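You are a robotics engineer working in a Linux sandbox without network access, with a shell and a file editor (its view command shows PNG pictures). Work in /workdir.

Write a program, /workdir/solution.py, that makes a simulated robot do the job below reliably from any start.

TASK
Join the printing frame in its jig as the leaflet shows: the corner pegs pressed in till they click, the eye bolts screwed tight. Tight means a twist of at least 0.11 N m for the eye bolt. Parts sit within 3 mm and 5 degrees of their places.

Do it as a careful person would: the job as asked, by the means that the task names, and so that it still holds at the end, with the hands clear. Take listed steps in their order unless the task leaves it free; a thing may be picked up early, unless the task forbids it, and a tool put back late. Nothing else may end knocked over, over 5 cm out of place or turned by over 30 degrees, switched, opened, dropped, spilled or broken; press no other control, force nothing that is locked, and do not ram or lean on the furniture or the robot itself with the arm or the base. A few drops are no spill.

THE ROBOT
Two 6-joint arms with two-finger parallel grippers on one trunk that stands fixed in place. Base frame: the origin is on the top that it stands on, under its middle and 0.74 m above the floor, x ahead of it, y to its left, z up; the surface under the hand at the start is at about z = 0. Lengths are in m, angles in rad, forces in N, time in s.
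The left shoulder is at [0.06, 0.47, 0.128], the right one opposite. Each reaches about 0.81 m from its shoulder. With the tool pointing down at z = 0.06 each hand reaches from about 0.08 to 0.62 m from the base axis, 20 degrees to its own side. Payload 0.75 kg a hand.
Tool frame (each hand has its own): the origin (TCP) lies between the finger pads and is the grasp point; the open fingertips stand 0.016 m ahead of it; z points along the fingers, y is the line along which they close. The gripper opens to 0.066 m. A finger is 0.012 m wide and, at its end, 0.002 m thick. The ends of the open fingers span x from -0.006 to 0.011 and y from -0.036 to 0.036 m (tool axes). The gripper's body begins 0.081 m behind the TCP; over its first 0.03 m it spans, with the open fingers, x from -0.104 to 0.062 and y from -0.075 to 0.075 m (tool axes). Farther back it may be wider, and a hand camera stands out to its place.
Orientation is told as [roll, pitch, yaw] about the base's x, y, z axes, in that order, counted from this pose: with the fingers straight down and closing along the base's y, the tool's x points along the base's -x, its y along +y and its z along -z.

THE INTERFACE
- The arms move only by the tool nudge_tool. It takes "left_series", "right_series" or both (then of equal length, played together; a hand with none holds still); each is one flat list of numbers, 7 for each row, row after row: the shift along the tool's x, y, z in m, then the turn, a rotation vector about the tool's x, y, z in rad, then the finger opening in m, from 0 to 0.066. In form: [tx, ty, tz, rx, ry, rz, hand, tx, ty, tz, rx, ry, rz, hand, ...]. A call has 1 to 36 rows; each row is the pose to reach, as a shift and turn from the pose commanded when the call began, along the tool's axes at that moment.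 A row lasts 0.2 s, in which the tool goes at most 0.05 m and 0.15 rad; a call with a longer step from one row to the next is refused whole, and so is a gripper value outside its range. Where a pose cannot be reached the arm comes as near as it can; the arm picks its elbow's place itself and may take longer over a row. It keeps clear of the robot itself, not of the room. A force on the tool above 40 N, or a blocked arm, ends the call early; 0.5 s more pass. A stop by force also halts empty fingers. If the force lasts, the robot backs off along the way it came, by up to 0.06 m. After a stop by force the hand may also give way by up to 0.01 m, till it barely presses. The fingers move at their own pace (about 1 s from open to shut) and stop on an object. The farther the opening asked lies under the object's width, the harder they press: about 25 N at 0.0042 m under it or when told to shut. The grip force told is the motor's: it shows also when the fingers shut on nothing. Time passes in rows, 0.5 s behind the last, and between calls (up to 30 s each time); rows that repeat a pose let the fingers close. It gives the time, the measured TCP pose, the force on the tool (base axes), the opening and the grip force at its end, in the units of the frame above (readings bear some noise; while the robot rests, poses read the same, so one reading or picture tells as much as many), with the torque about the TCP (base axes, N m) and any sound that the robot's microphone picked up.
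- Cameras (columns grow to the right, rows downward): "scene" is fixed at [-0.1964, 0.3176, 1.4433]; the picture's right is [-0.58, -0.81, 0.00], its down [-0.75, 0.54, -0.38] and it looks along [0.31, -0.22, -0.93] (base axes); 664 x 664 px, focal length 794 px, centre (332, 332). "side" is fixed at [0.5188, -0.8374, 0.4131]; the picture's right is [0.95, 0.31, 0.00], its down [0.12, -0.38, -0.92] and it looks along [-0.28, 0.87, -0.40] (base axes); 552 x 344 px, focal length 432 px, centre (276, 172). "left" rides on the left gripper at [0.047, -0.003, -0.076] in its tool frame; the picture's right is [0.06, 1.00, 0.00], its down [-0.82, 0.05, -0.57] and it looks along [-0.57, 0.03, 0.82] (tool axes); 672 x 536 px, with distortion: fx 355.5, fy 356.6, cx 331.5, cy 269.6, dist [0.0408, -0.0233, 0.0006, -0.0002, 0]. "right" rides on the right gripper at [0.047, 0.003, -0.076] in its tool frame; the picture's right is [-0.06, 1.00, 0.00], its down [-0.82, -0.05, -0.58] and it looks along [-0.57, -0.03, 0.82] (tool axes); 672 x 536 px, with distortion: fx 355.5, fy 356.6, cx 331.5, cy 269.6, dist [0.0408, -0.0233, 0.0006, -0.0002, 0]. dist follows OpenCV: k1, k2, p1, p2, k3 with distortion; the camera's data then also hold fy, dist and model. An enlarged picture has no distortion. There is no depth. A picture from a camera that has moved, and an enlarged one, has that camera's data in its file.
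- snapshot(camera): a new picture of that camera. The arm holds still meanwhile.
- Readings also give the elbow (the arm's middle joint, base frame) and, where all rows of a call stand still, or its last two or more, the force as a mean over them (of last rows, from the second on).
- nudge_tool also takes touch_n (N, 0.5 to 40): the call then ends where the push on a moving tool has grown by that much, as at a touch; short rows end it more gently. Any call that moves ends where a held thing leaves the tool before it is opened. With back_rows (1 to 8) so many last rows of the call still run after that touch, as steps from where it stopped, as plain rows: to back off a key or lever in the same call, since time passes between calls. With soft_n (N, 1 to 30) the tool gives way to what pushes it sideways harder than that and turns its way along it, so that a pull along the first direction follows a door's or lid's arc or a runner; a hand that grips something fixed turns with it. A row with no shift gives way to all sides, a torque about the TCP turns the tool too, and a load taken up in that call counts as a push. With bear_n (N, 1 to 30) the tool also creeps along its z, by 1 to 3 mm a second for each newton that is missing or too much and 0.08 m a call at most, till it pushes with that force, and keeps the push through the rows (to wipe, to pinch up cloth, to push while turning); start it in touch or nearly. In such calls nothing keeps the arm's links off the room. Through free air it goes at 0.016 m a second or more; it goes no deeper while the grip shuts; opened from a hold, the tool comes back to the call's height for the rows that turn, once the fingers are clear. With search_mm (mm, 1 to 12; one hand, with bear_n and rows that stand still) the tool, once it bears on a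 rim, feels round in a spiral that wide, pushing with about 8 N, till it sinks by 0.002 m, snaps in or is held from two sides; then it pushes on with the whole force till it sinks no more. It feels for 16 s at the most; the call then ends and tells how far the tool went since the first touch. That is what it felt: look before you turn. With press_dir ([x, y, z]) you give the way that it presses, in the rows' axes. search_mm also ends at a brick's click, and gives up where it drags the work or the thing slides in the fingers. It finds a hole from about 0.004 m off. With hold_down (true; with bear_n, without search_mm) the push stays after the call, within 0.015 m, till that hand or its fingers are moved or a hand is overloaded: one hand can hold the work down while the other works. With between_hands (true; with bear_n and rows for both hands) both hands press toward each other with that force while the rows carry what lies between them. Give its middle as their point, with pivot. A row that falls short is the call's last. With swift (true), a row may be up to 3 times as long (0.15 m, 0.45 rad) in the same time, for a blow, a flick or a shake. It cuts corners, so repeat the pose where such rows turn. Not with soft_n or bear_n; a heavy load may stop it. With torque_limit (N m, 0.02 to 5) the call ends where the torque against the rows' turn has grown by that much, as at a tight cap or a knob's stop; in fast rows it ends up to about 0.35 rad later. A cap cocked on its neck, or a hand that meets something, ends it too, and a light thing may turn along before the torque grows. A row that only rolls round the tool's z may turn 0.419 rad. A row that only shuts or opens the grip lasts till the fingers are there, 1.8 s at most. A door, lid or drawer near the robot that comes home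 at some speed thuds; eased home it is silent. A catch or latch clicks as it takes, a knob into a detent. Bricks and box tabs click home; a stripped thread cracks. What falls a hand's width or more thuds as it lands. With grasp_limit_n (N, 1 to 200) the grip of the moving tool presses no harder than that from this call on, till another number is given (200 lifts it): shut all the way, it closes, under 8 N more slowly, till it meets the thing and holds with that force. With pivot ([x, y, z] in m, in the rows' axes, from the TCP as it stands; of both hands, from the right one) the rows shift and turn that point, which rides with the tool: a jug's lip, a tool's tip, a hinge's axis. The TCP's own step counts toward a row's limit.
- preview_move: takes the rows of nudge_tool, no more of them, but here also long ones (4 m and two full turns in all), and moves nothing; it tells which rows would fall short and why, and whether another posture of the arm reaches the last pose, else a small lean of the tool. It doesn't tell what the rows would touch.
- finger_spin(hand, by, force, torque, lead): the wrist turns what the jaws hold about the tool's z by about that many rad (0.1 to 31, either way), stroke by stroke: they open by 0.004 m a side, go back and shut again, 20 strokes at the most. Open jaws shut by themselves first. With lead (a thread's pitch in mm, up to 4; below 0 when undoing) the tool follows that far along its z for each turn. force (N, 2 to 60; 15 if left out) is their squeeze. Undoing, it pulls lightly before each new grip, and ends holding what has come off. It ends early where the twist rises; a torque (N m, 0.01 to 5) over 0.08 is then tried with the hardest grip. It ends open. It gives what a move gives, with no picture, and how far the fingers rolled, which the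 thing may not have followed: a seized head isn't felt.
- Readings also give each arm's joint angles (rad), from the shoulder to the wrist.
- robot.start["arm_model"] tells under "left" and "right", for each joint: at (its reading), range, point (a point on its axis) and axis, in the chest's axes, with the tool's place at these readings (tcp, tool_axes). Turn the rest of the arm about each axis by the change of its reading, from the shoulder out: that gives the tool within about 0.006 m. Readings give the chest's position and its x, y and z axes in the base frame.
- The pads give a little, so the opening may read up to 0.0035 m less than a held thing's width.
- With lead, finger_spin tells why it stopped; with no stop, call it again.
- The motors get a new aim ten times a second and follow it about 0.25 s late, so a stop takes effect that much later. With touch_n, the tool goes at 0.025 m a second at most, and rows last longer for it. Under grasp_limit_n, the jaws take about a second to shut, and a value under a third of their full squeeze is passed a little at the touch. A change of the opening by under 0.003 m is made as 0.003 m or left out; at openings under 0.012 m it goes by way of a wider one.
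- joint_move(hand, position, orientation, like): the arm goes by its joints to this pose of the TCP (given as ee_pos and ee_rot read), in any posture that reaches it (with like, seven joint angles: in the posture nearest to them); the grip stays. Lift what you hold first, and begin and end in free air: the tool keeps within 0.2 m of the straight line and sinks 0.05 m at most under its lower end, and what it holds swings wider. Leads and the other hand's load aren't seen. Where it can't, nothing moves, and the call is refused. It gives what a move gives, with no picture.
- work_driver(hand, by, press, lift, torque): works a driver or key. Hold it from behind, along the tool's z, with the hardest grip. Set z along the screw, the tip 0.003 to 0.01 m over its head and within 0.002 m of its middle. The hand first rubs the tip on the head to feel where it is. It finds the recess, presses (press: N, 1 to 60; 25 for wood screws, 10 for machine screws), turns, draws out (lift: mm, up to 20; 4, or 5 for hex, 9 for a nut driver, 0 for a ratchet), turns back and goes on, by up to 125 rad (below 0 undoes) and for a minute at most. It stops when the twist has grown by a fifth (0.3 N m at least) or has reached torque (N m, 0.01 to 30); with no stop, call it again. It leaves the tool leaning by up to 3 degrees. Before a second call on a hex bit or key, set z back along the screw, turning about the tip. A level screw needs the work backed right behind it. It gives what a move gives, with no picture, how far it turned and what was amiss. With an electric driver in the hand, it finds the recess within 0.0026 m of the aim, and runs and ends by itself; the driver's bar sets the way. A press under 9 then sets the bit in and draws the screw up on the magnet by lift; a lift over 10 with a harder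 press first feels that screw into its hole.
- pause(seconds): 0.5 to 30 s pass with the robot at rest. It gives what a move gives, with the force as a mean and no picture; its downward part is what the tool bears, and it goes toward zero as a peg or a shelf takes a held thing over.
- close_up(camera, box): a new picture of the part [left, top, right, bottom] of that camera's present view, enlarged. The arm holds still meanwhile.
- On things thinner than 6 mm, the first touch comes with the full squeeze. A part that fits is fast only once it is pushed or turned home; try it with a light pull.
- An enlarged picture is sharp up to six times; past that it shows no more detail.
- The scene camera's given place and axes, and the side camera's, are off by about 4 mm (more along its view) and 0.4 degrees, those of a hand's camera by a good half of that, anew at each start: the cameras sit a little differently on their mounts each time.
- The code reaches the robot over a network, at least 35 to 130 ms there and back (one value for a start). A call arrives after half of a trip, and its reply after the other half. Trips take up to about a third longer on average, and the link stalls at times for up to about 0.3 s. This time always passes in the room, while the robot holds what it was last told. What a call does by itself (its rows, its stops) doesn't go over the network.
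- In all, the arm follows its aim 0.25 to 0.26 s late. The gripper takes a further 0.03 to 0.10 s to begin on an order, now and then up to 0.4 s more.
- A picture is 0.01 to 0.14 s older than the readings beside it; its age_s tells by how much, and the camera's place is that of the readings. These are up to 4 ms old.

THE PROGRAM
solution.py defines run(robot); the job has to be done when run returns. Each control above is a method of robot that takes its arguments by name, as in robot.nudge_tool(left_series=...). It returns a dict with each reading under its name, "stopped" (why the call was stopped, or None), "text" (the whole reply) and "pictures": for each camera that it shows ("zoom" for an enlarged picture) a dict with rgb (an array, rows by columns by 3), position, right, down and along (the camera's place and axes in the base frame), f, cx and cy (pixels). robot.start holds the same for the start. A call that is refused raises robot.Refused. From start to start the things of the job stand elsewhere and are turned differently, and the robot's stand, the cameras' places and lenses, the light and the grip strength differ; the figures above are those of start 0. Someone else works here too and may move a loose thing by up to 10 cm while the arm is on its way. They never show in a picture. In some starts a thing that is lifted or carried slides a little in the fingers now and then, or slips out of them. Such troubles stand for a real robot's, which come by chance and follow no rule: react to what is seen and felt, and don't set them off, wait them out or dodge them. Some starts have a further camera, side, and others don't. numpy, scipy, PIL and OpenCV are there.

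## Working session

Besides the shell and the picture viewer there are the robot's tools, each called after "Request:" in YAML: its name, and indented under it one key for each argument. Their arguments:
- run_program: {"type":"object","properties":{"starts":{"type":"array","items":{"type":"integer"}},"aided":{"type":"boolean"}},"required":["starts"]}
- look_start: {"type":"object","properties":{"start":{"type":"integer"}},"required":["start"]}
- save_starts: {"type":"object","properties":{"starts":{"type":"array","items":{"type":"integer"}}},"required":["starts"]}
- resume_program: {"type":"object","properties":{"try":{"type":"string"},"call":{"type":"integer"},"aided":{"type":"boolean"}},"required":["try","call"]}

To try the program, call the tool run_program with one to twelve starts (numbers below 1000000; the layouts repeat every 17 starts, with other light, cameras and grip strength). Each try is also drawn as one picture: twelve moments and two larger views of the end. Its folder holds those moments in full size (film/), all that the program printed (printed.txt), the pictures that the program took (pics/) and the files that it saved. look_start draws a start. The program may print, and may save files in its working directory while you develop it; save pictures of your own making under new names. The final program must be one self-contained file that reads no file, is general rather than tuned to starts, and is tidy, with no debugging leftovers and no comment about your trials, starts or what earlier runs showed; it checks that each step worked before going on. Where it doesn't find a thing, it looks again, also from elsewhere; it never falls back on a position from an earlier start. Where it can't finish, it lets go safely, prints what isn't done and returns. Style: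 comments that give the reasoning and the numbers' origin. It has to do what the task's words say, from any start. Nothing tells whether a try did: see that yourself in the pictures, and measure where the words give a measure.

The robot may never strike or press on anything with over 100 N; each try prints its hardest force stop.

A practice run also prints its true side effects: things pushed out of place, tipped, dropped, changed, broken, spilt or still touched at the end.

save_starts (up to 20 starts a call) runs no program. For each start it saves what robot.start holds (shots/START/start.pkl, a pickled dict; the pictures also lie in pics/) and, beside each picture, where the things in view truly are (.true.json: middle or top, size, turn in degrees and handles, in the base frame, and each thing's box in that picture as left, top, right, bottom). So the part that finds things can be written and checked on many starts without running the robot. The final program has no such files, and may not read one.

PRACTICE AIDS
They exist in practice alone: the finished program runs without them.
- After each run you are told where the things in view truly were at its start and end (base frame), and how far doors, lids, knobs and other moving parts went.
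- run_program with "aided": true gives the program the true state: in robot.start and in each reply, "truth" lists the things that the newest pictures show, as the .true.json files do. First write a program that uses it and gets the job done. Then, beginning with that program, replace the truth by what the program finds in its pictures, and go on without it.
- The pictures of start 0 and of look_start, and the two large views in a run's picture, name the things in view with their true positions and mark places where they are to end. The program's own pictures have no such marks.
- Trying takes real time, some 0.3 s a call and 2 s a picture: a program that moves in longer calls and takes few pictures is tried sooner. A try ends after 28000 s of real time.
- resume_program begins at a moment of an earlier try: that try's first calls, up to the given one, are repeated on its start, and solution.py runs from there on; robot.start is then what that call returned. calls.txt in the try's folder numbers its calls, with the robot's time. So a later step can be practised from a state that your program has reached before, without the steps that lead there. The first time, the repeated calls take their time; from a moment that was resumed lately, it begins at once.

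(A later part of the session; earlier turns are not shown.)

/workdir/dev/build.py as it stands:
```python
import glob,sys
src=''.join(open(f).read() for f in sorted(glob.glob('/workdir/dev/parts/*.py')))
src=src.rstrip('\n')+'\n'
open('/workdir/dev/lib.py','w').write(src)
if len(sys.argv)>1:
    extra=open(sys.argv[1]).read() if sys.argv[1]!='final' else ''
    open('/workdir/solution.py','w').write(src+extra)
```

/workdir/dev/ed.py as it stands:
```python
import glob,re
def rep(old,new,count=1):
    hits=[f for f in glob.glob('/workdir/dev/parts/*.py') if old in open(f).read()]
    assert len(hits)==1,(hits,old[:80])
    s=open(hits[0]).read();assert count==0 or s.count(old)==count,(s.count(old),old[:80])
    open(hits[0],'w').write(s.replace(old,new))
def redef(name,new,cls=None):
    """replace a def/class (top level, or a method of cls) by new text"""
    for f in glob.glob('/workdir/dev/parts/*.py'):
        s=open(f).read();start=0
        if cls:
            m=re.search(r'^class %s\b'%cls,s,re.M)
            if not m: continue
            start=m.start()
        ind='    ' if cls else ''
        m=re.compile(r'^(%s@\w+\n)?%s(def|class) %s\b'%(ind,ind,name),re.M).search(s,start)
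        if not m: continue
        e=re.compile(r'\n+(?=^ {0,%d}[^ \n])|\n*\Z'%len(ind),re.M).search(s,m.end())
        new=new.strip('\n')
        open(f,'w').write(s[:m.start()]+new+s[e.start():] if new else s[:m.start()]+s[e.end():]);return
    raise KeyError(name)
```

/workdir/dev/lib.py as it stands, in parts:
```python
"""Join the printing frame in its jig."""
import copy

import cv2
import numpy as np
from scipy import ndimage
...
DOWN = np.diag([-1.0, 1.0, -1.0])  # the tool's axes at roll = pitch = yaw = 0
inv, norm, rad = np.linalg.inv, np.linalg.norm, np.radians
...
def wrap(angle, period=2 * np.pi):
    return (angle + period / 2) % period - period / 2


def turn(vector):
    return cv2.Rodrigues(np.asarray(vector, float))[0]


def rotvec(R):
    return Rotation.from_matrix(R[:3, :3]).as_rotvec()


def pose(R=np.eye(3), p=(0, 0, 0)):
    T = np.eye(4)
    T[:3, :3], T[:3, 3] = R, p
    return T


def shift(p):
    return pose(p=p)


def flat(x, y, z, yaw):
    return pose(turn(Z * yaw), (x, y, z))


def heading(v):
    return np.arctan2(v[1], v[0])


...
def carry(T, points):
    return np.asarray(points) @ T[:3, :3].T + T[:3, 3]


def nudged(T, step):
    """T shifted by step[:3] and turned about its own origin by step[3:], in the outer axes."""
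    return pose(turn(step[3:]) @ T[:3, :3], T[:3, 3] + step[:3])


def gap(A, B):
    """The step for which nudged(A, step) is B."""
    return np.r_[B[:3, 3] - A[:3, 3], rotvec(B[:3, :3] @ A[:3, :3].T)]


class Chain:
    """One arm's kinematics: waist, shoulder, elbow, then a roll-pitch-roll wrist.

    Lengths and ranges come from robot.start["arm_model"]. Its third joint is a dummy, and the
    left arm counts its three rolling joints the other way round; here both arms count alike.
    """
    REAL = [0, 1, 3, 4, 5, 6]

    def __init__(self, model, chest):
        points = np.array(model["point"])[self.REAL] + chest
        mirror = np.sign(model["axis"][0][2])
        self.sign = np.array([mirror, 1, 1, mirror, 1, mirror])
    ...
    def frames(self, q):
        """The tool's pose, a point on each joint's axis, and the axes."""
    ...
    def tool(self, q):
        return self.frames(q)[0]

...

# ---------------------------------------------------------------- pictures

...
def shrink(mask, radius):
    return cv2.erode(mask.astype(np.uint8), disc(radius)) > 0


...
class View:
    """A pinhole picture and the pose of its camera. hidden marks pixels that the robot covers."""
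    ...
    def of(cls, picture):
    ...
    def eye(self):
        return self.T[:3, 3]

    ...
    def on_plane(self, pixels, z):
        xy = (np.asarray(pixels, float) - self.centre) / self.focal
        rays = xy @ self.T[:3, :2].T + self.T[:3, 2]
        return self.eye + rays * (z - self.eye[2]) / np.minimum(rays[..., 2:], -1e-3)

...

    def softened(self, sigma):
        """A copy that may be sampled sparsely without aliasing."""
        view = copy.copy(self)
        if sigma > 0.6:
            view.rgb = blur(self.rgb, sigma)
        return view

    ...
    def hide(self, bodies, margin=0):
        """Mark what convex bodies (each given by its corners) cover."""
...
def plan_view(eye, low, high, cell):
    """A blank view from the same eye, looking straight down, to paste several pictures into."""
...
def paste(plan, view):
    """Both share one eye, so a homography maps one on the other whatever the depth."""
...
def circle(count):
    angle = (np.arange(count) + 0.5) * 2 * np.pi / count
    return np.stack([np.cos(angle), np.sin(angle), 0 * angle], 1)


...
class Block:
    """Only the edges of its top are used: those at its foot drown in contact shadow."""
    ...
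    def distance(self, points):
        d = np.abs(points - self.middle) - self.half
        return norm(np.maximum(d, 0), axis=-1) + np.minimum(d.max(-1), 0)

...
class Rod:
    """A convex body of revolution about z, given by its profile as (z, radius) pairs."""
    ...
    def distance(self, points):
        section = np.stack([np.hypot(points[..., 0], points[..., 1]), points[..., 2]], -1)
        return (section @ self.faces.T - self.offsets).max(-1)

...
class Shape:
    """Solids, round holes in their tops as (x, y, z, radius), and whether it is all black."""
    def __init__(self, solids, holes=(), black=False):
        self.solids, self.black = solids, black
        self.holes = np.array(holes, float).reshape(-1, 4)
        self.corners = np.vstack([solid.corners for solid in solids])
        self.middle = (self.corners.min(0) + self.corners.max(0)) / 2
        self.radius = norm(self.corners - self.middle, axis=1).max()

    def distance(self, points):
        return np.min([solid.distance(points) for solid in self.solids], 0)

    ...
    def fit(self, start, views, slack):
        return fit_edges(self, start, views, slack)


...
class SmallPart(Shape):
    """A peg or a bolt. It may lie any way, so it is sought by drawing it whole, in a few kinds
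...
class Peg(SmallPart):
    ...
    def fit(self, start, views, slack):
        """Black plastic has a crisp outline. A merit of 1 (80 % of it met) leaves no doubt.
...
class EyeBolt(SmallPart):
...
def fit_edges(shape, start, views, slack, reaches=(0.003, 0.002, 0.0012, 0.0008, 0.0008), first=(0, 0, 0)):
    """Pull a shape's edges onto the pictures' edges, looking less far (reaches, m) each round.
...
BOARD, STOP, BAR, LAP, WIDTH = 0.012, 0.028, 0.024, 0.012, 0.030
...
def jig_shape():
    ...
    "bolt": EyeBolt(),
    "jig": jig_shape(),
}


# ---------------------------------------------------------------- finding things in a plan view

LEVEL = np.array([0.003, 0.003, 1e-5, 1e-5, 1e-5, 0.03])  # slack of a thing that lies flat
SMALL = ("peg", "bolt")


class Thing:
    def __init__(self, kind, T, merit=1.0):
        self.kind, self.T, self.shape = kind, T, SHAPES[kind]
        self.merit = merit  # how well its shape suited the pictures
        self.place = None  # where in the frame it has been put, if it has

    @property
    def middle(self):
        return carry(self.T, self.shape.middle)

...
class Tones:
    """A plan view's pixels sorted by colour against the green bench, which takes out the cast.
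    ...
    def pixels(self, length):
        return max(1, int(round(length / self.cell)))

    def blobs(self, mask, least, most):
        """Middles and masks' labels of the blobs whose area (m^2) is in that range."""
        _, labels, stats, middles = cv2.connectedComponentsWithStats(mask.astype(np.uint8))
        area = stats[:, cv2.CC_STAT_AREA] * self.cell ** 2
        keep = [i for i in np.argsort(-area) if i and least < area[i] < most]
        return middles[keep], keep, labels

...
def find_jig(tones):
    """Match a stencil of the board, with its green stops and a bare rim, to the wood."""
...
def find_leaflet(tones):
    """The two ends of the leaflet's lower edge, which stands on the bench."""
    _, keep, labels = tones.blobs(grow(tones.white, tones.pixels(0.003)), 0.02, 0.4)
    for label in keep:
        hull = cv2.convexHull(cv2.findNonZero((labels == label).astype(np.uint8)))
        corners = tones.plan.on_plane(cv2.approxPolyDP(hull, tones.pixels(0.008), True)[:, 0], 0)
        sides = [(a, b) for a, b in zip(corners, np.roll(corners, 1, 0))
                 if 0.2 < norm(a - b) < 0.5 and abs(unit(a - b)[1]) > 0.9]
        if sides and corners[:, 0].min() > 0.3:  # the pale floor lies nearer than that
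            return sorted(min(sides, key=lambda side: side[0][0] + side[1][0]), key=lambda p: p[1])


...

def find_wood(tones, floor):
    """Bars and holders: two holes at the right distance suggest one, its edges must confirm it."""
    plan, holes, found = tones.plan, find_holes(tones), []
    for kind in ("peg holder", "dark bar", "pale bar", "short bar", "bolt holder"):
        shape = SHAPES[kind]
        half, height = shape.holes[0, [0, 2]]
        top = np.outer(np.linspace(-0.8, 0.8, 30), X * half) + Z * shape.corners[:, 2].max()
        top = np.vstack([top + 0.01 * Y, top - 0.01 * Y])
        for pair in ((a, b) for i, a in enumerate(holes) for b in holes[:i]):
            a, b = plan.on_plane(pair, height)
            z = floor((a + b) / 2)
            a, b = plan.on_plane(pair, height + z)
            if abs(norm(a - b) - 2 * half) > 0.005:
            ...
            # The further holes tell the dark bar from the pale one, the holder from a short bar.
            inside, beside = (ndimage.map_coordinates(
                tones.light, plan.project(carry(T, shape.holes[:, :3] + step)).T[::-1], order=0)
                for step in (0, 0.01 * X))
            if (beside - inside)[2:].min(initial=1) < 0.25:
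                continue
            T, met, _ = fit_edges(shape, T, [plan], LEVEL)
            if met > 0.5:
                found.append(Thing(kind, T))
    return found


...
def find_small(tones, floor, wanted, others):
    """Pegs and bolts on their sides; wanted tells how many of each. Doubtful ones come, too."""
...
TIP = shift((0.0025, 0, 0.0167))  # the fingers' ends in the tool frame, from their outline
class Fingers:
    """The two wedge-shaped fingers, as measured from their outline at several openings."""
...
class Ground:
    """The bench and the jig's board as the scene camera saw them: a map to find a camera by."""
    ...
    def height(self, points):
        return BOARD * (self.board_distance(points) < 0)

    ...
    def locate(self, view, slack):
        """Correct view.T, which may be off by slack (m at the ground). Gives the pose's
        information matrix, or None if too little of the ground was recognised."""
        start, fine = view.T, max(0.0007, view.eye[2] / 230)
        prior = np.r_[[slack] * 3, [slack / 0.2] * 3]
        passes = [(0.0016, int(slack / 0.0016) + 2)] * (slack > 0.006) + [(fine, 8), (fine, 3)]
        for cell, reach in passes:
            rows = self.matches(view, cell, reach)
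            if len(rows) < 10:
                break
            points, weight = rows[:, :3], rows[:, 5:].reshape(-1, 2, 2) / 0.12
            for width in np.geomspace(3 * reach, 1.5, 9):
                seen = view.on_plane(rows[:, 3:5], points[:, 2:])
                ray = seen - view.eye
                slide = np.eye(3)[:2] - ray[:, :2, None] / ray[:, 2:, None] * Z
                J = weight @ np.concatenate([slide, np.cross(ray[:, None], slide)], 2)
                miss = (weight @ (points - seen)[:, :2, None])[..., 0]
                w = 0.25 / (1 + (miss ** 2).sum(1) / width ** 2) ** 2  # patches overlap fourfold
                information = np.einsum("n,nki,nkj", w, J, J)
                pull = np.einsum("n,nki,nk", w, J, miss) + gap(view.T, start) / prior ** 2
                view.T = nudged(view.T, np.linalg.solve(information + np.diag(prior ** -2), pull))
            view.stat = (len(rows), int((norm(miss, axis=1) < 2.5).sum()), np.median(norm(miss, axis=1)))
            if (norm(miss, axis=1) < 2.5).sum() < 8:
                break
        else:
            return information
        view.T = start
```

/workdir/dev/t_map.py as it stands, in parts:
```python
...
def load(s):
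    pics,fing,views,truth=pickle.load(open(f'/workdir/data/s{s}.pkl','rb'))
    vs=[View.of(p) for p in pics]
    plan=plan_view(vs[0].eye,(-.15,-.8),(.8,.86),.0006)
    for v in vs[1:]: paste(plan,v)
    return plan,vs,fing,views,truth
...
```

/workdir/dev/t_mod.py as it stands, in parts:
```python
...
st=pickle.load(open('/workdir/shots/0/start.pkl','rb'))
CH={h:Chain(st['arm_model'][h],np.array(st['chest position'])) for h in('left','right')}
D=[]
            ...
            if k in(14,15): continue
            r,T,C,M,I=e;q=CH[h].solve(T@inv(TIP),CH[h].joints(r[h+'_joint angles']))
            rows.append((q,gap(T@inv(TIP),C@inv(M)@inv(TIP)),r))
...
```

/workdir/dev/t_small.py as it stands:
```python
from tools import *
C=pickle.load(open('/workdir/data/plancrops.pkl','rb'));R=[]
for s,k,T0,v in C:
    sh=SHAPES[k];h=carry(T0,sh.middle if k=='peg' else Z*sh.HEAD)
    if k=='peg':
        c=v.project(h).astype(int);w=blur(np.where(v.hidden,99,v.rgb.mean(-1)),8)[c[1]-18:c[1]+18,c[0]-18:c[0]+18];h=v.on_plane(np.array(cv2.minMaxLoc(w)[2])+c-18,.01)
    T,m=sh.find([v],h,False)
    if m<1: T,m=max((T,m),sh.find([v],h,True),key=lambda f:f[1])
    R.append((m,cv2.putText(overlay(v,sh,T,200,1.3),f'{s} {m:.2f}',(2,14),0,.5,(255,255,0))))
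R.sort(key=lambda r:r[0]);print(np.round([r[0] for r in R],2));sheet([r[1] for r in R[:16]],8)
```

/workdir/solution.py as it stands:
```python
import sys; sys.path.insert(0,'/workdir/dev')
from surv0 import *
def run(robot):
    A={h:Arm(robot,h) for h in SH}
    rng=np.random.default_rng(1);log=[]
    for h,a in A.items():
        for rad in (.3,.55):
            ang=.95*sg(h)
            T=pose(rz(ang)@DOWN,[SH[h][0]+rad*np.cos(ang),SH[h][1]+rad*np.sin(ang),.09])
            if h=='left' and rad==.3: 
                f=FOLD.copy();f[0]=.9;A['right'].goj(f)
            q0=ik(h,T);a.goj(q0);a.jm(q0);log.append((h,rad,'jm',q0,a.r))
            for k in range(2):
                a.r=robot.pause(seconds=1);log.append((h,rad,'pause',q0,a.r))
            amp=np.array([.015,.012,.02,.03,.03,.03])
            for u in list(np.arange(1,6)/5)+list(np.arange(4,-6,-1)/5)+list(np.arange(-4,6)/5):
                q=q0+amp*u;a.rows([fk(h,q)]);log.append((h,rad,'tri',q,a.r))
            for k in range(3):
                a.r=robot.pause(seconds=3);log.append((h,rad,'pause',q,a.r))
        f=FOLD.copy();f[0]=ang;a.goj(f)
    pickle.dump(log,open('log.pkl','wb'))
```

View /tmp/a.png

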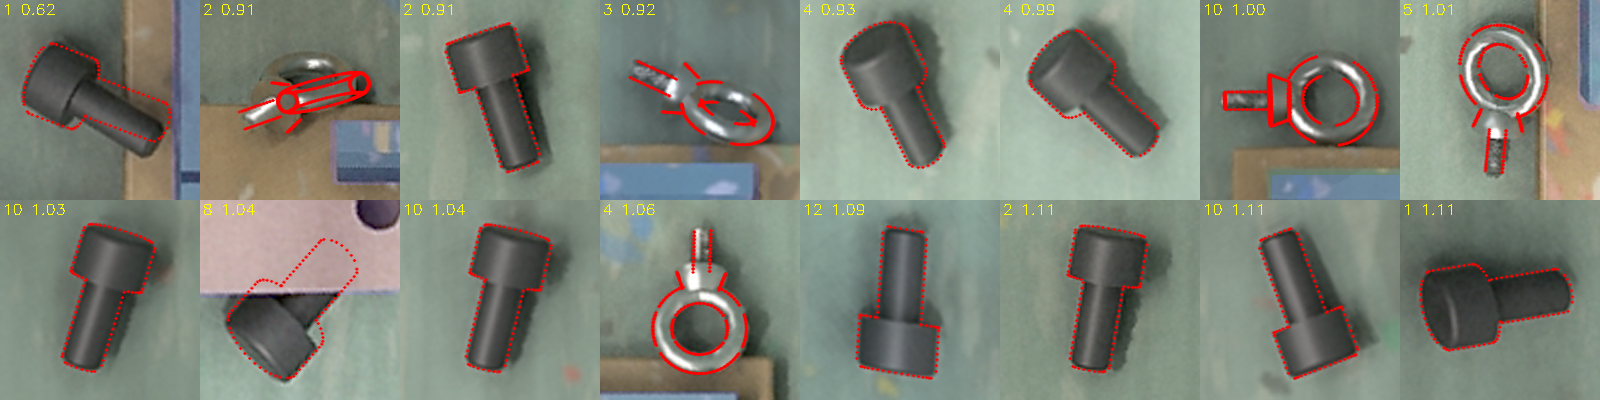

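```bash
cd /workdir/dev
cat > /tmp/e.py <<'E'
from ed import *
rep('''    "jig": jig_shape(),
''','''    "jig": jig_shape(),
    # Obstacles, drawn generously. The leaflet's y runs up its face; the mast leans back.
    "leaflet": Shape([Block((-0.225, 0, -0.012), (0.225, 0.345, 0.002))]),
    "mast": Shape([Rod((0, 0.065), (0.1, 0.065), (0.6, 0.05))]),
    "stand": Shape([Rod((0, 0.12), (0.02, 0.12)), Rod((0, 0.085), (0.16, 0.085))]),
    "clutter": Shape([Rod((0, 0.075), (0.1, 0.075))]),
''')
rep('''            return sorted(min(sides, key=lambda side: side[0][0] + side[1][0]), key=lambda p: p[1])''',
'''            a, b = sorted(min(sides, key=lambda side: side[0][0] + side[1][0]), key=lambda p: p[1])
            return Thing("leaflet", flat(*(a + b) / 2, heading(a - b)) @ pose(turn(X * rad(54))))''')
rep('''"""The two ends of the leaflet's lower edge, which stands on the bench."""''','''"""The big white card, by its lower edge, which stands on the bench. It slopes at 54 degrees."""''')
rep("            view.stat = (len(rows), int((norm(miss, axis=1) < 2.5).sum()), np.median(norm(miss, axis=1)))\n","")
rep("                found.append(Thing(kind, T))\n","                found.append(Thing(kind, T, met / 0.6))\n")
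rep("def find_wood(tones, floor):","def find_wood(tones, floor, kinds):")
rep('''    for kind in ("peg holder", "dark bar", "pale bar", "short bar", "bolt holder"):
        shape''','''    for kind in kinds:
        shape''')
rep('SMALL = ("peg", "bolt")\n','''SMALL = ("peg", "bolt")
STOCK = {"peg holder": 1, "dark bar": 1, "pale bar": 1, "short bar": 2, "bolt holder": 1,
         "peg": 4, "bolt": 2}
''')
rep("        self.place = None  # where in the frame it has been put, if it has\n","""        self.views = []  # pictures of it since it last moved
        self.looks = None  # how the scene camera last saw its spot
        self.mounted = False  # whether it is in its place in the frame
""")
rep('''    def softened(self, sigma):''','''    def without(self, bodies, margin=0):
        view = copy.copy(self)
        view.hidden = self.hidden.copy()
        view.hide(bodies, margin)
        return view

    def softened(self, sigma):''')
E
./py /tmp/e.py
cat > parts/g_room.py <<'E'


# ---------------------------------------------------------------- what is known of the room

class Setback(Exception):
    """A step didn't work; it may be tried again."""


class Room:
    def __init__(self, shoulders):
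        self.jig = self.ground = None
        self.things = []
        self.fixed = [Thing("mast", pose(turn(-Y * rad(14))))]
        self.fixed += [Thing("stand", shift(shoulder * (1, 1, 0))) for shoulder in shoulders]
        self.low, self.high = np.full(2, -np.inf), np.full(2, np.inf)

    def of_kind(self, *kinds):
        return [thing for thing in self.things if thing.kind in kinds]

    def lacking(self):
        return {kind: count - len(self.of_kind(kind)) for kind, count in STOCK.items()}

    def bodies(self, above=0.0, but=None):
        """Convex parts of everything but the board, as far as they rise above that height."""
        bodies = self.jig.bodies()[1:]
        bodies += [body for t in self.fixed + self.things if t is not but for body in t.bodies()]
        return [np.maximum(body, (-9, -9, above)) for body in bodies if body[:, 2].max() > above]

    def sight(self, view, thing):
        """The view with what may stand in front of the thing blanked out."""
        return view.without(self.bodies(thing.middle[2] + 0.002, thing), 1)

    def chart(self, plan):
        """Learn the fixed things from a plan of the whole bench."""
        tones = Tones(plan)
        self.jig, leaflet = find_jig(tones), find_leaflet(tones)
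        if self.jig is None or leaflet is None:
            raise Setback("the jig or the leaflet isn't to be seen")
        self.fixed.append(leaflet)
        self.ground = Ground(plan, self.jig)

    def finish_chart(self, doubtful):
        """Whatever else is big and not green is clutter, such as the ink tub."""
        plan = self.ground.plan.without(self.bodies() + [b for t in doubtful for b in t.bodies()], 4)
        self.ground.plan, tones = plan, Tones(plan.without(self.jig.bodies(), 8))
        # The walls aren't mapped, so the arms stay over the ground that the job's things cover.
        corners = np.vstack([b for t in self.things + doubtful for b in t.bodies()])[:, :2]
        fixed = np.vstack(self.bodies())[:, :2]
        self.low = np.minimum(corners.min(0) - 0.12, fixed.min(0))
        self.high = np.maximum(corners.max(0) + (0.03, 0.12), fixed.max(0) - 0.01)
        for pixel in tones.blobs(shrink(tones.wood | tones.white, tones.pixels(0.01)), 0.001, 0.03)[0]:
            spot = plan.on_plane(pixel, 0.07) * (1, 1, 0)
            if spot[0] > 0.1:
                self.fixed.append(Thing("clutter", shift(spot)))

    def spot(self, plan):
        """Look in a plan for the things that are lacking. Gives doubtful finds, best first."""
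        plan = plan.without(self.bodies(), 1)
        tones, lacking = Tones(plan), self.lacking()
        wood = find_wood(tones, self.ground.height, [k for k in STOCK if lacking[k] and k not in SMALL])
        self.adopt(wood)
        plan.hide(self.bodies(0.01), 1)
        small = find_small(tones, self.ground.height, lacking, self.things + [self.jig])
        self.adopt([thing for thing in small if thing.merit > 1])
        for thing in wood + small:
            thing.views = [plan] * (thing.kind in SMALL)
        return [thing for thing in small if thing not in self.things]

    def adopt(self, things):
        for thing in sorted(things, key=lambda t: -t.merit):
            if self.lacking()[thing.kind]:
                self.things.append(thing)

    def clearance(self, balls, but=()):
        """The least gap between balls (rows of x, y, z, radius) and anything in the room."""
        points, radii = balls[:, :3], balls[:, 3]
        gaps = [points[:, 2], (self.high - points[:, :2]).min(1) + 0.02,
                (points[:, :2] - self.low).min(1) + 0.02]
        least = min((g - radii).min() for g in gaps)
        for thing in self.fixed + self.things + [self.jig]:
            near = norm(points - thing.middle, axis=1) - radii < thing.shape.radius + least
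            if near.any() and thing not in but:
                least = min(least, (thing.distance(points[near]) - radii[near]).min())
        return least
E
cat > parts/h_arm.py <<'E'


# ---------------------------------------------------------------- moving an arm

OPEN = 0.066
FOLDED = np.array([0, -0.25, 1.85, 0, 1.55, 0])  # the hand 0.28 m out and 0.2 m up, pointing down


class TrueChain:
    """The arm as it really stands in the room: the nominal chain with 18 small errors.

    These are six joint offsets, the stretch of two links, the shift and tilt of its base and of
    its fingertips. SPREAD is how large each may be; together they leave some 0.2 mm unexplained.
    """
    SPREAD = np.array([15, 7, 5, 45, 35, 45, 4, 4, 10, 10, 1.5, 5, 7, 1.2, 0.3, 1.2, 3, 3]) / 1000

    def __init__(self, chain, errors):
        self.errors, self.chain = errors, copy.copy(chain)
        self.chain.upper, self.chain.fore = chain.upper * (1 + errors[6]), chain.fore * (1 + errors[7])
        self.base = nudged(shift(chain.shoulder), np.r_[errors[8:13], 0]) @ shift(-chain.shoulder)
        self.tip = nudged(TIP, np.r_[errors[13:], 0])

    def hand(self, q):
        return self.base @ self.chain.tool(q + self.errors[:6]) @ self.tip

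    def solve(self, T, near=np.zeros(6)):
        q = self.chain.solve(inv(self.base) @ T @ inv(self.tip))
        return None if q is None else near + wrap(q - self.errors[:6] - near)


@functools.lru_cache
def hand_balls(opening):
    """Points on the fingers and balls round the gripper, its two cameras and the wrist."""
    fingers = [(x * (0.005 + 0.36 * d), way * (opening / 2 + y), -d, 0)
               for d in (0, 0.006, 0.012, 0.019, 0.027, 0.04, 0.06) for y in (0.1 * d, 0.002 + 0.45 * d)
               for x in (-1, 0, 1) for way in (1, -1)]
    body = [(0, y, -0.112, 0.03) for y in (-0.055, 0, 0.055)]
    body += [(0.045, 0, -0.108, 0.022), (-0.05, 0, -0.13, 0.03), (-0.09, 0, -0.132, 0.031),
             (0, 0, -0.16, 0.045), (0, 0, -0.215, 0.045)]
    return np.array(fingers + body)


def moved_balls(T, balls):
    return np.c_[carry(T, balls[:, :3]), balls[:, 3]]


class Arm:
    """Joint angles q are as read; poses are the fingertips' true ones in the room."""

    def __init__(self, robot, side):
        start = robot.start
        self.robot, self.side, self.room = robot, side, None
        self.chain = Chain(start["arm_model"][side], np.array(start["chest position"]))
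        self.true = TrueChain(self.chain, 0 * TrueChain.SPREAD)
        self.doubt = np.diag(TrueChain.SPREAD ** 2)
        self.inward = -np.sign(self.chain.shoulder[1])
        self.note(start)
        self.aim, self.trim, self.opening = self.q, -self.sag(self.q)[0], OPEN
        self.held = self.in_hand = None
        view = View.of(start["pictures"][side])
        view.T = self.told_mount = inv(self.chain.tool(self.q)) @ view.T
        # The camera sits some millimetres off its told place; the fingers in its picture show where.
        fingers = fit_edges(Fingers(OPEN), TIP, [view], [0.003] * 3 + [0.004] * 3,
                            (0.01, 0.006, 0.003, 0.0015, 0.001, 0.0006))[0]
        self.mount = inv(fingers) @ view.T

    # ---- readings

    def note(self, reply):
        self.reply = reply
        T = pose(Rotation.from_euler("xyz", self.read("ee_rot")).as_matrix() @ DOWN, self.read("ee_pos"))
        coarse = self.chain.joints(self.read("joint angles"))
        fine = self.chain.solve(T, coarse)  # the pose is read more finely than the angles
        self.q = coarse if fine is None or np.abs(fine - coarse).max() > 0.2 else fine
        return reply

    def read(self, name):
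        return np.array(self.reply[f"{self.side}_{name}"])

    @property
    def hand(self):
        return self.true.hand(self.q)

    def balls(self, q, opening=None):
        """Balls that cover the hand and the arm."""
        _, joints, _ = self.chain.frames(q)
        links = np.vstack([np.linspace(joints[1], joints[2], 5)[2:], np.linspace(joints[2], joints[3], 6)])
        return np.vstack([moved_balls(self.true.hand(q), hand_balls(round(opening or self.opening, 3))),
                          np.c_[carry(self.true.base, links), np.full(len(links), 0.045)]])

    # ---- looking

    def look(self):
        """A picture from this hand. The ground in it shows where the hand truly is."""
        view = View.of(self.robot.snapshot(camera=self.side)["pictures"][self.side])
        q = self.chain.solve(view.T @ inv(self.told_mount), self.q)
        self.q = self.q if q is None else q
        view.T = self.hand @ self.mount
        view.hide([carry(self.hand, b) for b in Fingers(self.read("width")).bodies()], 2)
        held = [carry(self.hand @ self.in_hand, self.held.shape.corners)] if self.held else []
        J = np.array([gap(view.T, TrueChain(self.chain, self.true.errors + step).hand(self.q) @ self.mount)
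                      for step in np.eye(len(self.doubt)) * 1e-5]).T / 1e-5
        # The errors drift a little with posture and load.
        self.doubt += np.diag(np.minimum(TrueChain.SPREAD / 50, 0.0004) ** 2)
        slack = 3 * np.sqrt(np.diag(J @ self.doubt @ J.T) @ (1, 1, 1, 0.02, 0.02, 0.02))
        for reach in (np.clip(slack, 0.005, 0.04), 0.02):
            bare = view.without(self.room.bodies() + held, 5)
            information = self.room.ground.locate(bare, reach)
            if information is not None:
                noise = inv(information) + np.diag(np.repeat([0.0001, 0.0007], 3) ** 2)
                gain = self.doubt @ J.T @ inv(J @ self.doubt @ J.T + noise)
                for _ in range(3):
                    errors = self.true.errors + gain @ (gap(self.hand @ self.mount, bare.T)
                                                        + (J @ (self.true.errors - before) if _ else 0)) \
                        if not _ else before + gain @ (gap(self.hand @ self.mount, bare.T)
                                                       + J @ (self.true.errors - before))
                    if not _:
                        before = self.true.errors
                    self.true = TrueChain(self.chain, errors)
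                self.doubt -= gain @ J @ self.doubt
                break
        view.T = self.hand @ self.mount
        return view

    # ---- moving

    def sag(self, q):
        """Where a joint's aim must lie to balance gravity, and half its friction's dead band."""
        _, joints, _ = self.chain.frames(q)
        out, fore = norm((joints[3] - joints[1])[:2]), norm((joints[3] - joints[2])[:2])
        return (np.array([0, -0.037 * out, -0.035 * fore, 0, 0, 0]),
                np.array([0.003, 0.003 + 0.013 * out, 0.005, 0.001, 0.003, 0.002]))

    def send(self, aims, **options):
        """Send rows; they count from the pose last commanded, which is self.aim's."""
        origin, series = inv(self.chain.tool(self.aim)), []
        for aim in aims:
            step = origin @ self.chain.tool(aim)
            series += [*step[:3, 3], *rotvec(step), self.opening]
        self.note(self.robot.nudge_tool(**{f"{self.side}_series": [float(x) for x in series]}, **options))
        self.aim = aims[-1]
        if self.reply["stopped"] or {"bear_n", "soft_n"} & set(options):
            self.lose_aim()
        return self.reply

    def lose_aim(self):
        """The robot has moved its own aim; take it to be where the arm rests."""
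        self.aim = self.q + self.sag(self.q)[0] + self.trim

    def follow(self, path, free=True, **options):
        """Go through joint angles, aiming each joint ahead by its sag and its dead band.

        In free air, what is left over at the end teaches the trim for the next move.
        """
        sag, band = self.sag(self.q)
        side, last, aims = np.clip((self.aim - self.q - sag - self.trim) / band, -1, 1), self.q, []
        for q in path:
            side, last, (sag, band) = np.clip(side + (q - last) / 0.001, -1, 1), q, self.sag(q)
            aims.append(q + sag + self.trim + band * side)
        for k in range(0, len(aims), 36):
            if self.send(aims[k:k + 36], **options)["stopped"]:
                if free:
                    raise Setback(f"the {self.side} arm was stopped: {self.reply['stopped']}")
                return
        if free:
            self.trim = self.trim + np.clip(path[-1] - self.q, -0.015, 0.015) * 0.8

    def line(self, T, step=0.008, **options):
        """Straight to the pose T."""
        move, path = gap(self.hand, T), [self.q]
        for share in np.linspace(0, 1, 2 + int(max(norm(move[:3]) / step, norm(move[3:]) / 0.08)))[1:]:
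            path.append(self.true.solve(nudged(self.hand, move * share), path[-1]))
            if path[-1] is None or self.chain.margin(path[-1]) < 0:
                raise Setback(f"the {self.side} arm can't reach there")
        self.follow(path[1:], **options)

    def settle(self, T, within=0.0005, step=0.008):
        """Go to T, and correct until the readings agree. Height may be off by twice as much."""
        for _ in range(8):
            self.line(T, step)
            if norm(gap(self.hand, T) * (1, 1, 0.5, 0.03, 0.03, 0.03)) < within:
                return True
        return False

    def grip(self, opening, **options):
        self.opening = float(np.clip(opening, 0, OPEN))
        self.send([self.aim] * 2, **options)
        return float(self.read("width"))

    def sweep(self, goal, lift=0.0, pull=0.0):
        """Joint angles on the way to goal, eased, and raised and drawn in along the middle."""
        t = np.linspace(0, 1, 41)[:, None]
        bulge = lift * np.array([0, -1, 0, 0, 1, 0]) + pull * np.array([0, -1, 1.1, 0, -0.1, 0])
        path = self.q + (goal - self.q) * t * t * (3 - 2 * t) + bulge * (1 - (2 * t - 1) ** 4)
        tools = [self.chain.tool(q) for q in path]
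        steps = np.array([gap(a, b) for a, b in zip(tools, tools[1:])])
        # At the fastest, a row goes 0.036 m or 0.11 rad, well within the limits.
        rows = np.r_[0, np.cumsum(np.max([norm(steps[:, :3], axis=1) / 0.036, norm(steps[:, 3:], axis=1) / 0.11,
                                          np.abs(np.diff(path, axis=0)).max(1) / 0.15], 0))]
        pace = np.convolve(np.ones(int(rows[-1]) + 1), np.ones(4))
        at = np.cumsum(pace) / pace.sum() * rows[-1]
        return np.array([np.interp(at, rows, column) for column in path.T]).T

    def room_at(self, path):
        balls = [self.balls(q) for q in path]
        if self.held:
            balls += [moved_balls(self.true.hand(q) @ self.in_hand, self.held.shape.balls) for q in path]
        return self.room.clearance(np.vstack(balls))

    def travel(self, T):
        """Go to T by the lowest way that keeps clear of everything."""
        goal = self.true.solve(T)
        if goal is not None:
            margin = min(0.014, 0.7 * self.room_at([self.q, goal]))
            for lift, pull in sorted(itertools.product((0.02, 0.06, 0.12, 0.2, 0.35), (0, 0.15, 0.35, 0.6)),
                                     key=lambda way: 4 * way[0] + way[1]):
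                path = self.sweep(goal, lift, pull)
                if (self.chain.margin(path) > 0 and
                        self.room_at([*path, *(path[1:] + path[:-1]) / 2]) >= margin):
                    return self.follow(path)
        raise Setback(f"the {self.side} arm finds no clear way")

    def ease(self, T):
        """How much leeway the joints have at the pose T; below 0 it can't be used.

        A straight elbow (0.2 rad) and a straight wrist can't be steered finely.
        """
        q = self.true.solve(T)
        return -1.0 if q is None else min(self.chain.margin(q) - 0.08, q[2] - 0.45, q[4] - 0.3)

    def fold(self, waist=0.0):
        """Draw the hand up and in, then swing it; at 0 it is out of the other arm's reach."""
        for angle in (self.q[0], waist):
            if np.abs(self.q - np.r_[angle, FOLDED[1:]]).max() > 0.1:
                self.follow(self.sweep(np.r_[angle, FOLDED[1:]], 0.05 * (angle != waist)))

    def anchor(self):
        """Command the present aim outright, so that it is known exactly again."""
        T = self.chain.tool(self.aim)
        self.note(self.robot.joint_move(
            hand=self.side, position=T[:3, 3].tolist(),
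            orientation=Rotation.from_matrix(T[:3, :3] @ DOWN).as_euler("xyz").tolist(),
            like=np.insert(self.aim * self.chain.sign, 2, 0).tolist()))
        sag, band = self.sag(self.q)
        self.trim = np.clip(self.trim, self.aim - self.q - sag - band, self.aim - self.q - sag + band)
E
cat > /tmp/e.py <<'E'
from ed import *
rep('import copy\n','import copy\nimport functools\nimport itertools\n')
redef('look','''
    def look(self):
        """A picture from this hand. The ground in it shows where the hand truly is."""
        view = View.of(self.robot.snapshot(camera=self.side)["pictures"][self.side])
        q = self.chain.solve(view.T @ inv(self.told_mount), self.q)
        self.q = self.q if q is None else q
        view.T = self.hand @ self.mount
        view.hide([carry(self.hand, b) for b in Fingers(self.read("width")).bodies()], 2)
        held = [carry(self.hand @ self.in_hand, self.held.shape.corners)] if self.held else []
        # The errors drift a little with posture and load.
        self.doubt += np.diag(np.minimum(TrueChain.SPREAD / 50, 0.0004) ** 2)
        J = self.sensitivity()
        slack = 3 * np.sqrt(np.diag(J @ self.doubt @ J.T) @ (1, 1, 1, 0.02, 0.02, 0.02))
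        for reach in (np.clip(slack, 0.005, 0.04), 0.02):
            bare = view.without(self.room.bodies() + held, 5)
            information = self.room.ground.locate(bare, reach)
            if information is not None:
                self.learn(bare.T, inv(information) + np.diag(np.repeat([0.0001, 0.0007], 3) ** 2))
                break
        view.T = self.hand @ self.mount
        return view

    def sensitivity(self):
        """How the camera's pose changes with each of the arm's errors."""
        chains = [TrueChain(self.chain, self.true.errors + step) for step in np.eye(len(self.doubt)) * 1e-5]
        return np.array([gap(self.hand @ self.mount, c.hand(self.q) @ self.mount) for c in chains]).T / 1e-5

    def learn(self, camera, noise):
        """Correct the arm's errors by one sighting of its camera (an iterated Kalman step)."""
        before = self.true.errors
        for _ in range(3):
            J = self.sensitivity()
            gain = self.doubt @ J.T @ inv(J @ self.doubt @ J.T + noise)
            miss = gap(self.hand @ self.mount, camera) + J @ (self.true.errors - before)
            self.true = TrueChain(self.chain, before + gain @ miss)
        self.doubt -= gain @ J @ self.doubt
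''','Arm')
rep('''        self.radius = norm(self.corners - self.middle, axis=1).max()
''','''        self.radius = norm(self.corners - self.middle, axis=1).max()
        spread = np.vstack([self.corners * (share, 1, 1) for share in (1, 0.8, 0.5, 0.2)])
        self.balls = np.c_[spread, np.zeros(len(spread))]  # points all over it, for collisions
''')
E
./py /tmp/e.py
cat > parts/i_job.py <<'E'


# ---------------------------------------------------------------- looking about

def upright(spot, yaw, tilt=0.0, lean=0.0):
    """A hand's pose. At yaw 0 its camera is toward the robot; tilt lowers the camera's side."""
    return pose(turn(Z * yaw) @ DOWN @ turn(-Y * tilt) @ turn(X * lean), spot)


class Lookout:
    """Keeps track of the things, with the scene camera and both hands."""

    def __init__(self, robot):
        self.robot = robot
        self.arms = [Arm(robot, side) for side in ("left", "right")]
        self.room = Room([arm.chain.shoulder for arm in self.arms])
        for arm in self.arms:
            arm.room = self.room

    def use(self, arm):
        """Only one arm is over the work at a time."""
        for other in self.arms:
            if other is not arm:
                other.fold()

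    def scene(self, box=None):
        """A picture of the scene camera, or of a part of its view, with the arms blanked out."""
        if box is None:
            view = View.of(self.robot.snapshot(camera="scene")["pictures"]["scene"])
        else:
            view = View.of(self.robot.close_up(camera="scene", box=box)["pictures"]["zoom"])
        for arm in self.arms:
            view.hide([ball[:3] + circle(10) * (ball[3] + 0.025) for ball in arm.balls(arm.q)])
        return view

    def survey(self):
        """A plan of the whole bench at 0.6 mm a pixel, from nine enlarged pictures.

        Meanwhile the arms swing back behind the bench's edge, inward since a wall may be near.
        """
        for arm in self.arms:
            arm.fold(2.7 * arm.inward)
            arm.follow(arm.sweep(np.array([2.7 * arm.inward, 0.2, 1.3, 0, 1.6, 0])))
        whole = View.of(self.robot.start["pictures"]["scene"])
        plan, size = plan_view(whole.eye, (-0.06, -0.8), (0.8, 0.86), 0.0006), whole.hidden.shape[::-1]
        for corner in itertools.product((0, 0.328, 0.655), repeat=2):
            paste(plan, self.scene((np.r_[corner, np.add(corner, 0.345)] * np.tile(size, 2)).tolist()))
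        for arm in self.arms:
            arm.fold()
        return plan

    def calibrate(self, arm):
        """A few looks at the ground with the wrist set differently tell an arm's errors apart."""
        self.use(arm)
        waist = heading(self.room.jig.middle - arm.chain.shoulder)
        for out, swing_by, yaw, tilt in ((0.36, 0, 0, 0), (0.3, 0.3, 1.4, -0.5), (0.45, 0.2, -0.6, 0.3)):
            angle = waist + swing_by * arm.inward
            spot = arm.chain.shoulder * (1, 1, 0) + turn(Z * angle) @ (out, 0, 0.1)
            arm.travel(upright(spot, angle + yaw * arm.inward, tilt))
            arm.anchor()
            arm.look()
E
cat > x_bars.py <<'E'


def run(robot):
    import time
    np.set_printoptions(suppress=True,precision=2,linewidth=170)
    L=Lookout(robot);room=L.room
    for a in L.arms: a.anchor()
    plan=L.survey();room.chart(plan);d=room.spot(plan);room.finish_chart(d)
    print([(t.kind,round(t.merit,2)) for t in room.things],[(t.kind,round(t.merit,2)) for t in d],[(t.kind,t.middle) for t in room.fixed],room.low,room.high)
    o=Arm.learn
    def learn(s,c,n): print('   innov',s.side,gap(s.hand@s.mount,c)*1e3);o(s,c,n)
    Arm.learn=learn
    ol=Arm.line
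    def line(s,T,*a,**k): ol(s,T,*a,**k);print('   line',gap(T,s.hand)*1e3,s.read('force'),'trim',s.trim*1e3,s.reply['stopped'] or '')
    Arm.line=line
    for a in L.arms: L.calibrate(a)
    J=room.jig.T
    shorts=room.of_kind('short bar')
    for t,goal in((room.of_kind('dark bar')[0],flat(0,.075,BOARD,0)),(room.of_kind('pale bar')[0],flat(0,-.075,BOARD,0)),(shorts[0],flat(-.105,0,BOARD,np.pi/2)),(shorts[1],flat(.105,0,BOARD,np.pi/2))):
        opts=[]
        for a in L.arms:
            for f,g,tilt in itertools.product((0,np.pi),(0,np.pi),(0,.25,-.25,.5,-.5)):
                G=upright((0,0,.007),f,tilt);D=J@goal@flat(0,0,0,g)
                e=min(a.ease(shift(Z*u)@P@G) for P in(t.T,D) for u in(0,.05))
                if e>0: opts.append((abs(tilt)-min(e,.3),a,G,D))
        _,a,G,D=min(opts,key=lambda o:o[0]);print(t.kind,a.side,_)
        L.use(a);a.opening=.05;a.travel(shift(Z*.05)@t.T@G);a.line(shift(Z*.05)@t.T@G)
        v=a.look();T,met,si=t.shape.fit(t.T,[room.sight(v,t)],LEVEL);print('fit',gap(t.T,T)*1e3,met,si);t.T=T
        a.settle(shift(Z*.012)@t.T@G,.001);a.settle(t.T@G)
        print('grip',a.grip(0),a.read('gripper_force'),a.reply['text'].split('chest axes')[1][50:])
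        room.things.remove(t);a.held=t;a.in_hand=inv(a.hand)@t.T
        def inhand():
            v=a.look();T,met,si=t.shape.fit(a.hand@a.in_hand,[v],[.002]*3+[.03]*3);print('inhand',gap(a.in_hand,inv(a.hand)@T)*1e3,met,si,a.read('width'));return inv(a.hand)@T
        inhand();a.line(shift(Z*.052)@t.T@G);inhand()
        a.travel(shift(Z*.04)@D@G);a.line(shift(Z*.03)@D@G);a.in_hand=inhand()
        H=D@inv(a.in_hand);a.settle(shift(Z*.02)@H);a.settle(shift(Z*.014)@H,.0007)
        for z in(.008,.003,0,-.002,-.004): a.line(shift(Z*z)@H,free=z>0)
        inhand();a.grip(.04);a.held=None;room.things.append(t);t.T=D;a.line(shift(Z*.05)@H)
        v=a.look();T,met,si=t.shape.fit(t.T,[room.sight(v,t)],LEVEL);print('placed',gap(t.T,T)*1e3,met,si);t.T=T
E
./py build.py x_bars.py; ./py -c "
import json,glob
for s in range(17):
    T=json.load(open(f'/workdir/shots/{s}/pics/000_scene.true.json'))['things']
    print(s,[(t['name'][:3],t['centre'][:2]) for t in T if 'holder' in t['name']],max(t['centre'][1] for t in T),min(t['centre'][1] for t in T))
import pickle
print({s:v[0][:2,3].round(2).tolist() for s,v in pickle.load(open('/workdir/data/found.pkl','rb')).items()})"
```

```text
0 [('peg', [0.285, -0.27]), ('eye', [0.251, 0.482])] 0.518 -0.387
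1 [('peg', [0.335, -0.37]), ('eye', [0.335, 0.37])] 0.446 -0.61
2 [('peg', [0.285, -0.42]), ('eye', [0.285, 0.32])] 0.32 -0.471
3 [('peg', [0.335, -0.37]), ('eye', [0.335, 0.37])] 0.37 -0.464
4 [('peg', [0.331, -0.504]), ('eye', [0.335, 0.27])] 0.277 -0.571
5 [('peg', [0.217, -0.219]), ('eye', [0.335, 0.47])] 0.47 -0.337
6 [('peg', [0.335, -0.37]), ('eye', [0.335, 0.37])] 0.427 -0.43
7 [('peg', [0.335, -0.37]), ('eye', [0.335, 0.37])] 0.434 -0.452
8 [('peg', [0.39, -0.346]), ('eye', [0.335, 0.37])] 0.444 -0.466
9 [('peg', [0.285, -0.42]), ('eye', [0.285, 0.32])] 0.364 -0.504
10 [('peg', [0.285, -0.37]), ('eye', [0.285, 0.37])] 0.37 -0.442
11 [('peg', [0.335, -0.27]), ('eye', [0.335, 0.47])] 0.47 -0.292
12 [('peg', [0.285, -0.32]), ('eye', [0.273, 0.464])] 0.509 -0.36
13 [('peg', [0.285, -0.32]), ('eye', [0.285, 0.42])] 0.42 -0.416
14 [('peg', [0.335, -0.27]), ('eye', [0.335, 0.47])] 0.568 -0.324
15 [('peg', [0.252, -0.212]), ('eye', [0.285, 0.52])] 0.625 -0.327
16 [('peg', [0.285, -0.22]), ('eye', [0.285, 0.52])] 0.566 -0.303
{0: [0.27, 0.1], 1: [0.33, -0.0], 2: [0.28, -0.05], 3: [0.33, 0.0], 4: [0.34, -0.1], 5: [0.34, 0.1], 6: [0.34, -0.0], 7: [0.33, 0.01], 8: [0.33, -0.0], 9: [0.28, -0.04], 10: [0.29, 0.01], 11: [0.33, 0.09], 12: [0.29, 0.05], 13: [0.28, 0.05], 14: [0.34, 0.09]}
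```

Request:
run_program:
  starts: [7]
  aided: true

```text
start 7: the program crashed; ended at 49 s after 24 calls; force stops 0; side effects: none; picture: runs/010_start7/film.png
truly, at the start (base frame, m): pale long bar middle [0.225, 0.202, 0.012], turned 171.0 degrees; dark long bar middle [0.226, 0.29, 0.012], turned 170.0 degrees; short bar middle [0.134, -0.146, 0.012], turned 82.0 degrees; short bar middle [0.232, -0.254, 0.012], turned -65.0 degrees; corner peg middle [0.481, -0.197, 0.008], turned -38.0 degrees; corner peg middle [0.396, -0.324, 0.008], turned -56.0 degrees; corner peg middle [0.355, -0.452, 0.008], turned 134.0 degrees; corner peg middle [0.444, -0.312, 0.008], turned -167.0 degrees; eye bolt middle [0.411, 0.03, 0.019], turned 16.0 degrees; eye bolt middle [0.44, 0.434, 0.007], turned -57.0 degrees; frame leaflet middle [0.585, 0.102, 0.133], turned -84.0 degrees; peg holder middle [0.335, -0.37, 0.015], turned -90.0 degrees; eye bolt holder middle [0.335, 0.37, 0.012], turned -90.0 degrees
truly, at the end (base frame, m): pale long bar middle [0.225, 0.202, 0.012], turned 171.0 degrees; dark long bar middle [0.226, 0.29, 0.012], turned 170.0 degrees; short bar middle [0.134, -0.146, 0.012], turned 82.0 degrees; short bar middle [0.232, -0.254, 0.012], turned -65.0 degrees; corner peg middle [0.481, -0.197, 0.008], turned -38.0 degrees; corner peg middle [0.396, -0.324, 0.008], turned -56.0 degrees; corner peg middle [0.355, -0.452, 0.008], turned 134.0 degrees; corner peg middle [0.444, -0.312, 0.008], turned -167.0 degrees; eye bolt middle [0.411, 0.03, 0.019], turned 16.0 degrees; eye bolt middle [0.44, 0.434, 0.007], turned -57.0 degrees; peg holder middle [0.335, -0.37, 0.015], turned -90.0 degrees; eye bolt holder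 middle [0.335, 0.37, 0.012], turned -90.0 degrees; frame leaflet middle [0.585, 0.102, 0.133], turned -84.0 degrees; lid middle [0.67, -0.61, 0.081], turned -80.0 degrees; empty brown ink tub middle [0.67, -0.61, 0.041], turned -80.0 degrees
[('short bar', np.float64(1.67)), ('short bar', np.float64(1.6)), ('pale bar', np.float64(1.57)), ('dark bar', np.float64(1.54)), ('bolt holder', np.float64(1.53)), ('peg holder', np.float64(1.48)), ('bolt', np.float64(1.5)), ('bolt', np.float64(1.42)), ('peg', np.float64(1.25)), ('peg', np.float64(1.25)), ('peg', np.float64(1.21)), ('peg', np.float64(1.19))] [] [('mast', array([-0.07, -0.  ,  0.29])), ('stand', array([0.06, 0.47, 0.08])), ('stand', array([ 0.06, -0.47,  0.08])), ('leaflet', array([0.59, 0.11, 0.14]))] [-0.19 -0.59] [0.71 0.58]
Traceback (most recent call last):
  File "solution.py", line 1389, in run
    for a in L.arms: L.calibrate(a)
                     ~~~~~~~~~~~^^^
  File "solution.py", line 1373, in calibrate
    arm.look()
    ~~~~~~~~^^
  File "solution.py", line 1170, in look
    information = self.room.ground.locate(bare, reach)
  File "solution.py", line 959, in locate
    passes = [(0.0016, int(slack / 0.0016) + 2)] * (slack > 0.006) + [(fine, 8), (fine, 3)]
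             ~~~~~~~~~~~~~~~~~~~~~~~~~~~~~~~~~~~~^~~~~~~~~~~~~~~~~
TypeError: can't multiply sequence by non-int of type 'numpy.bool'
```

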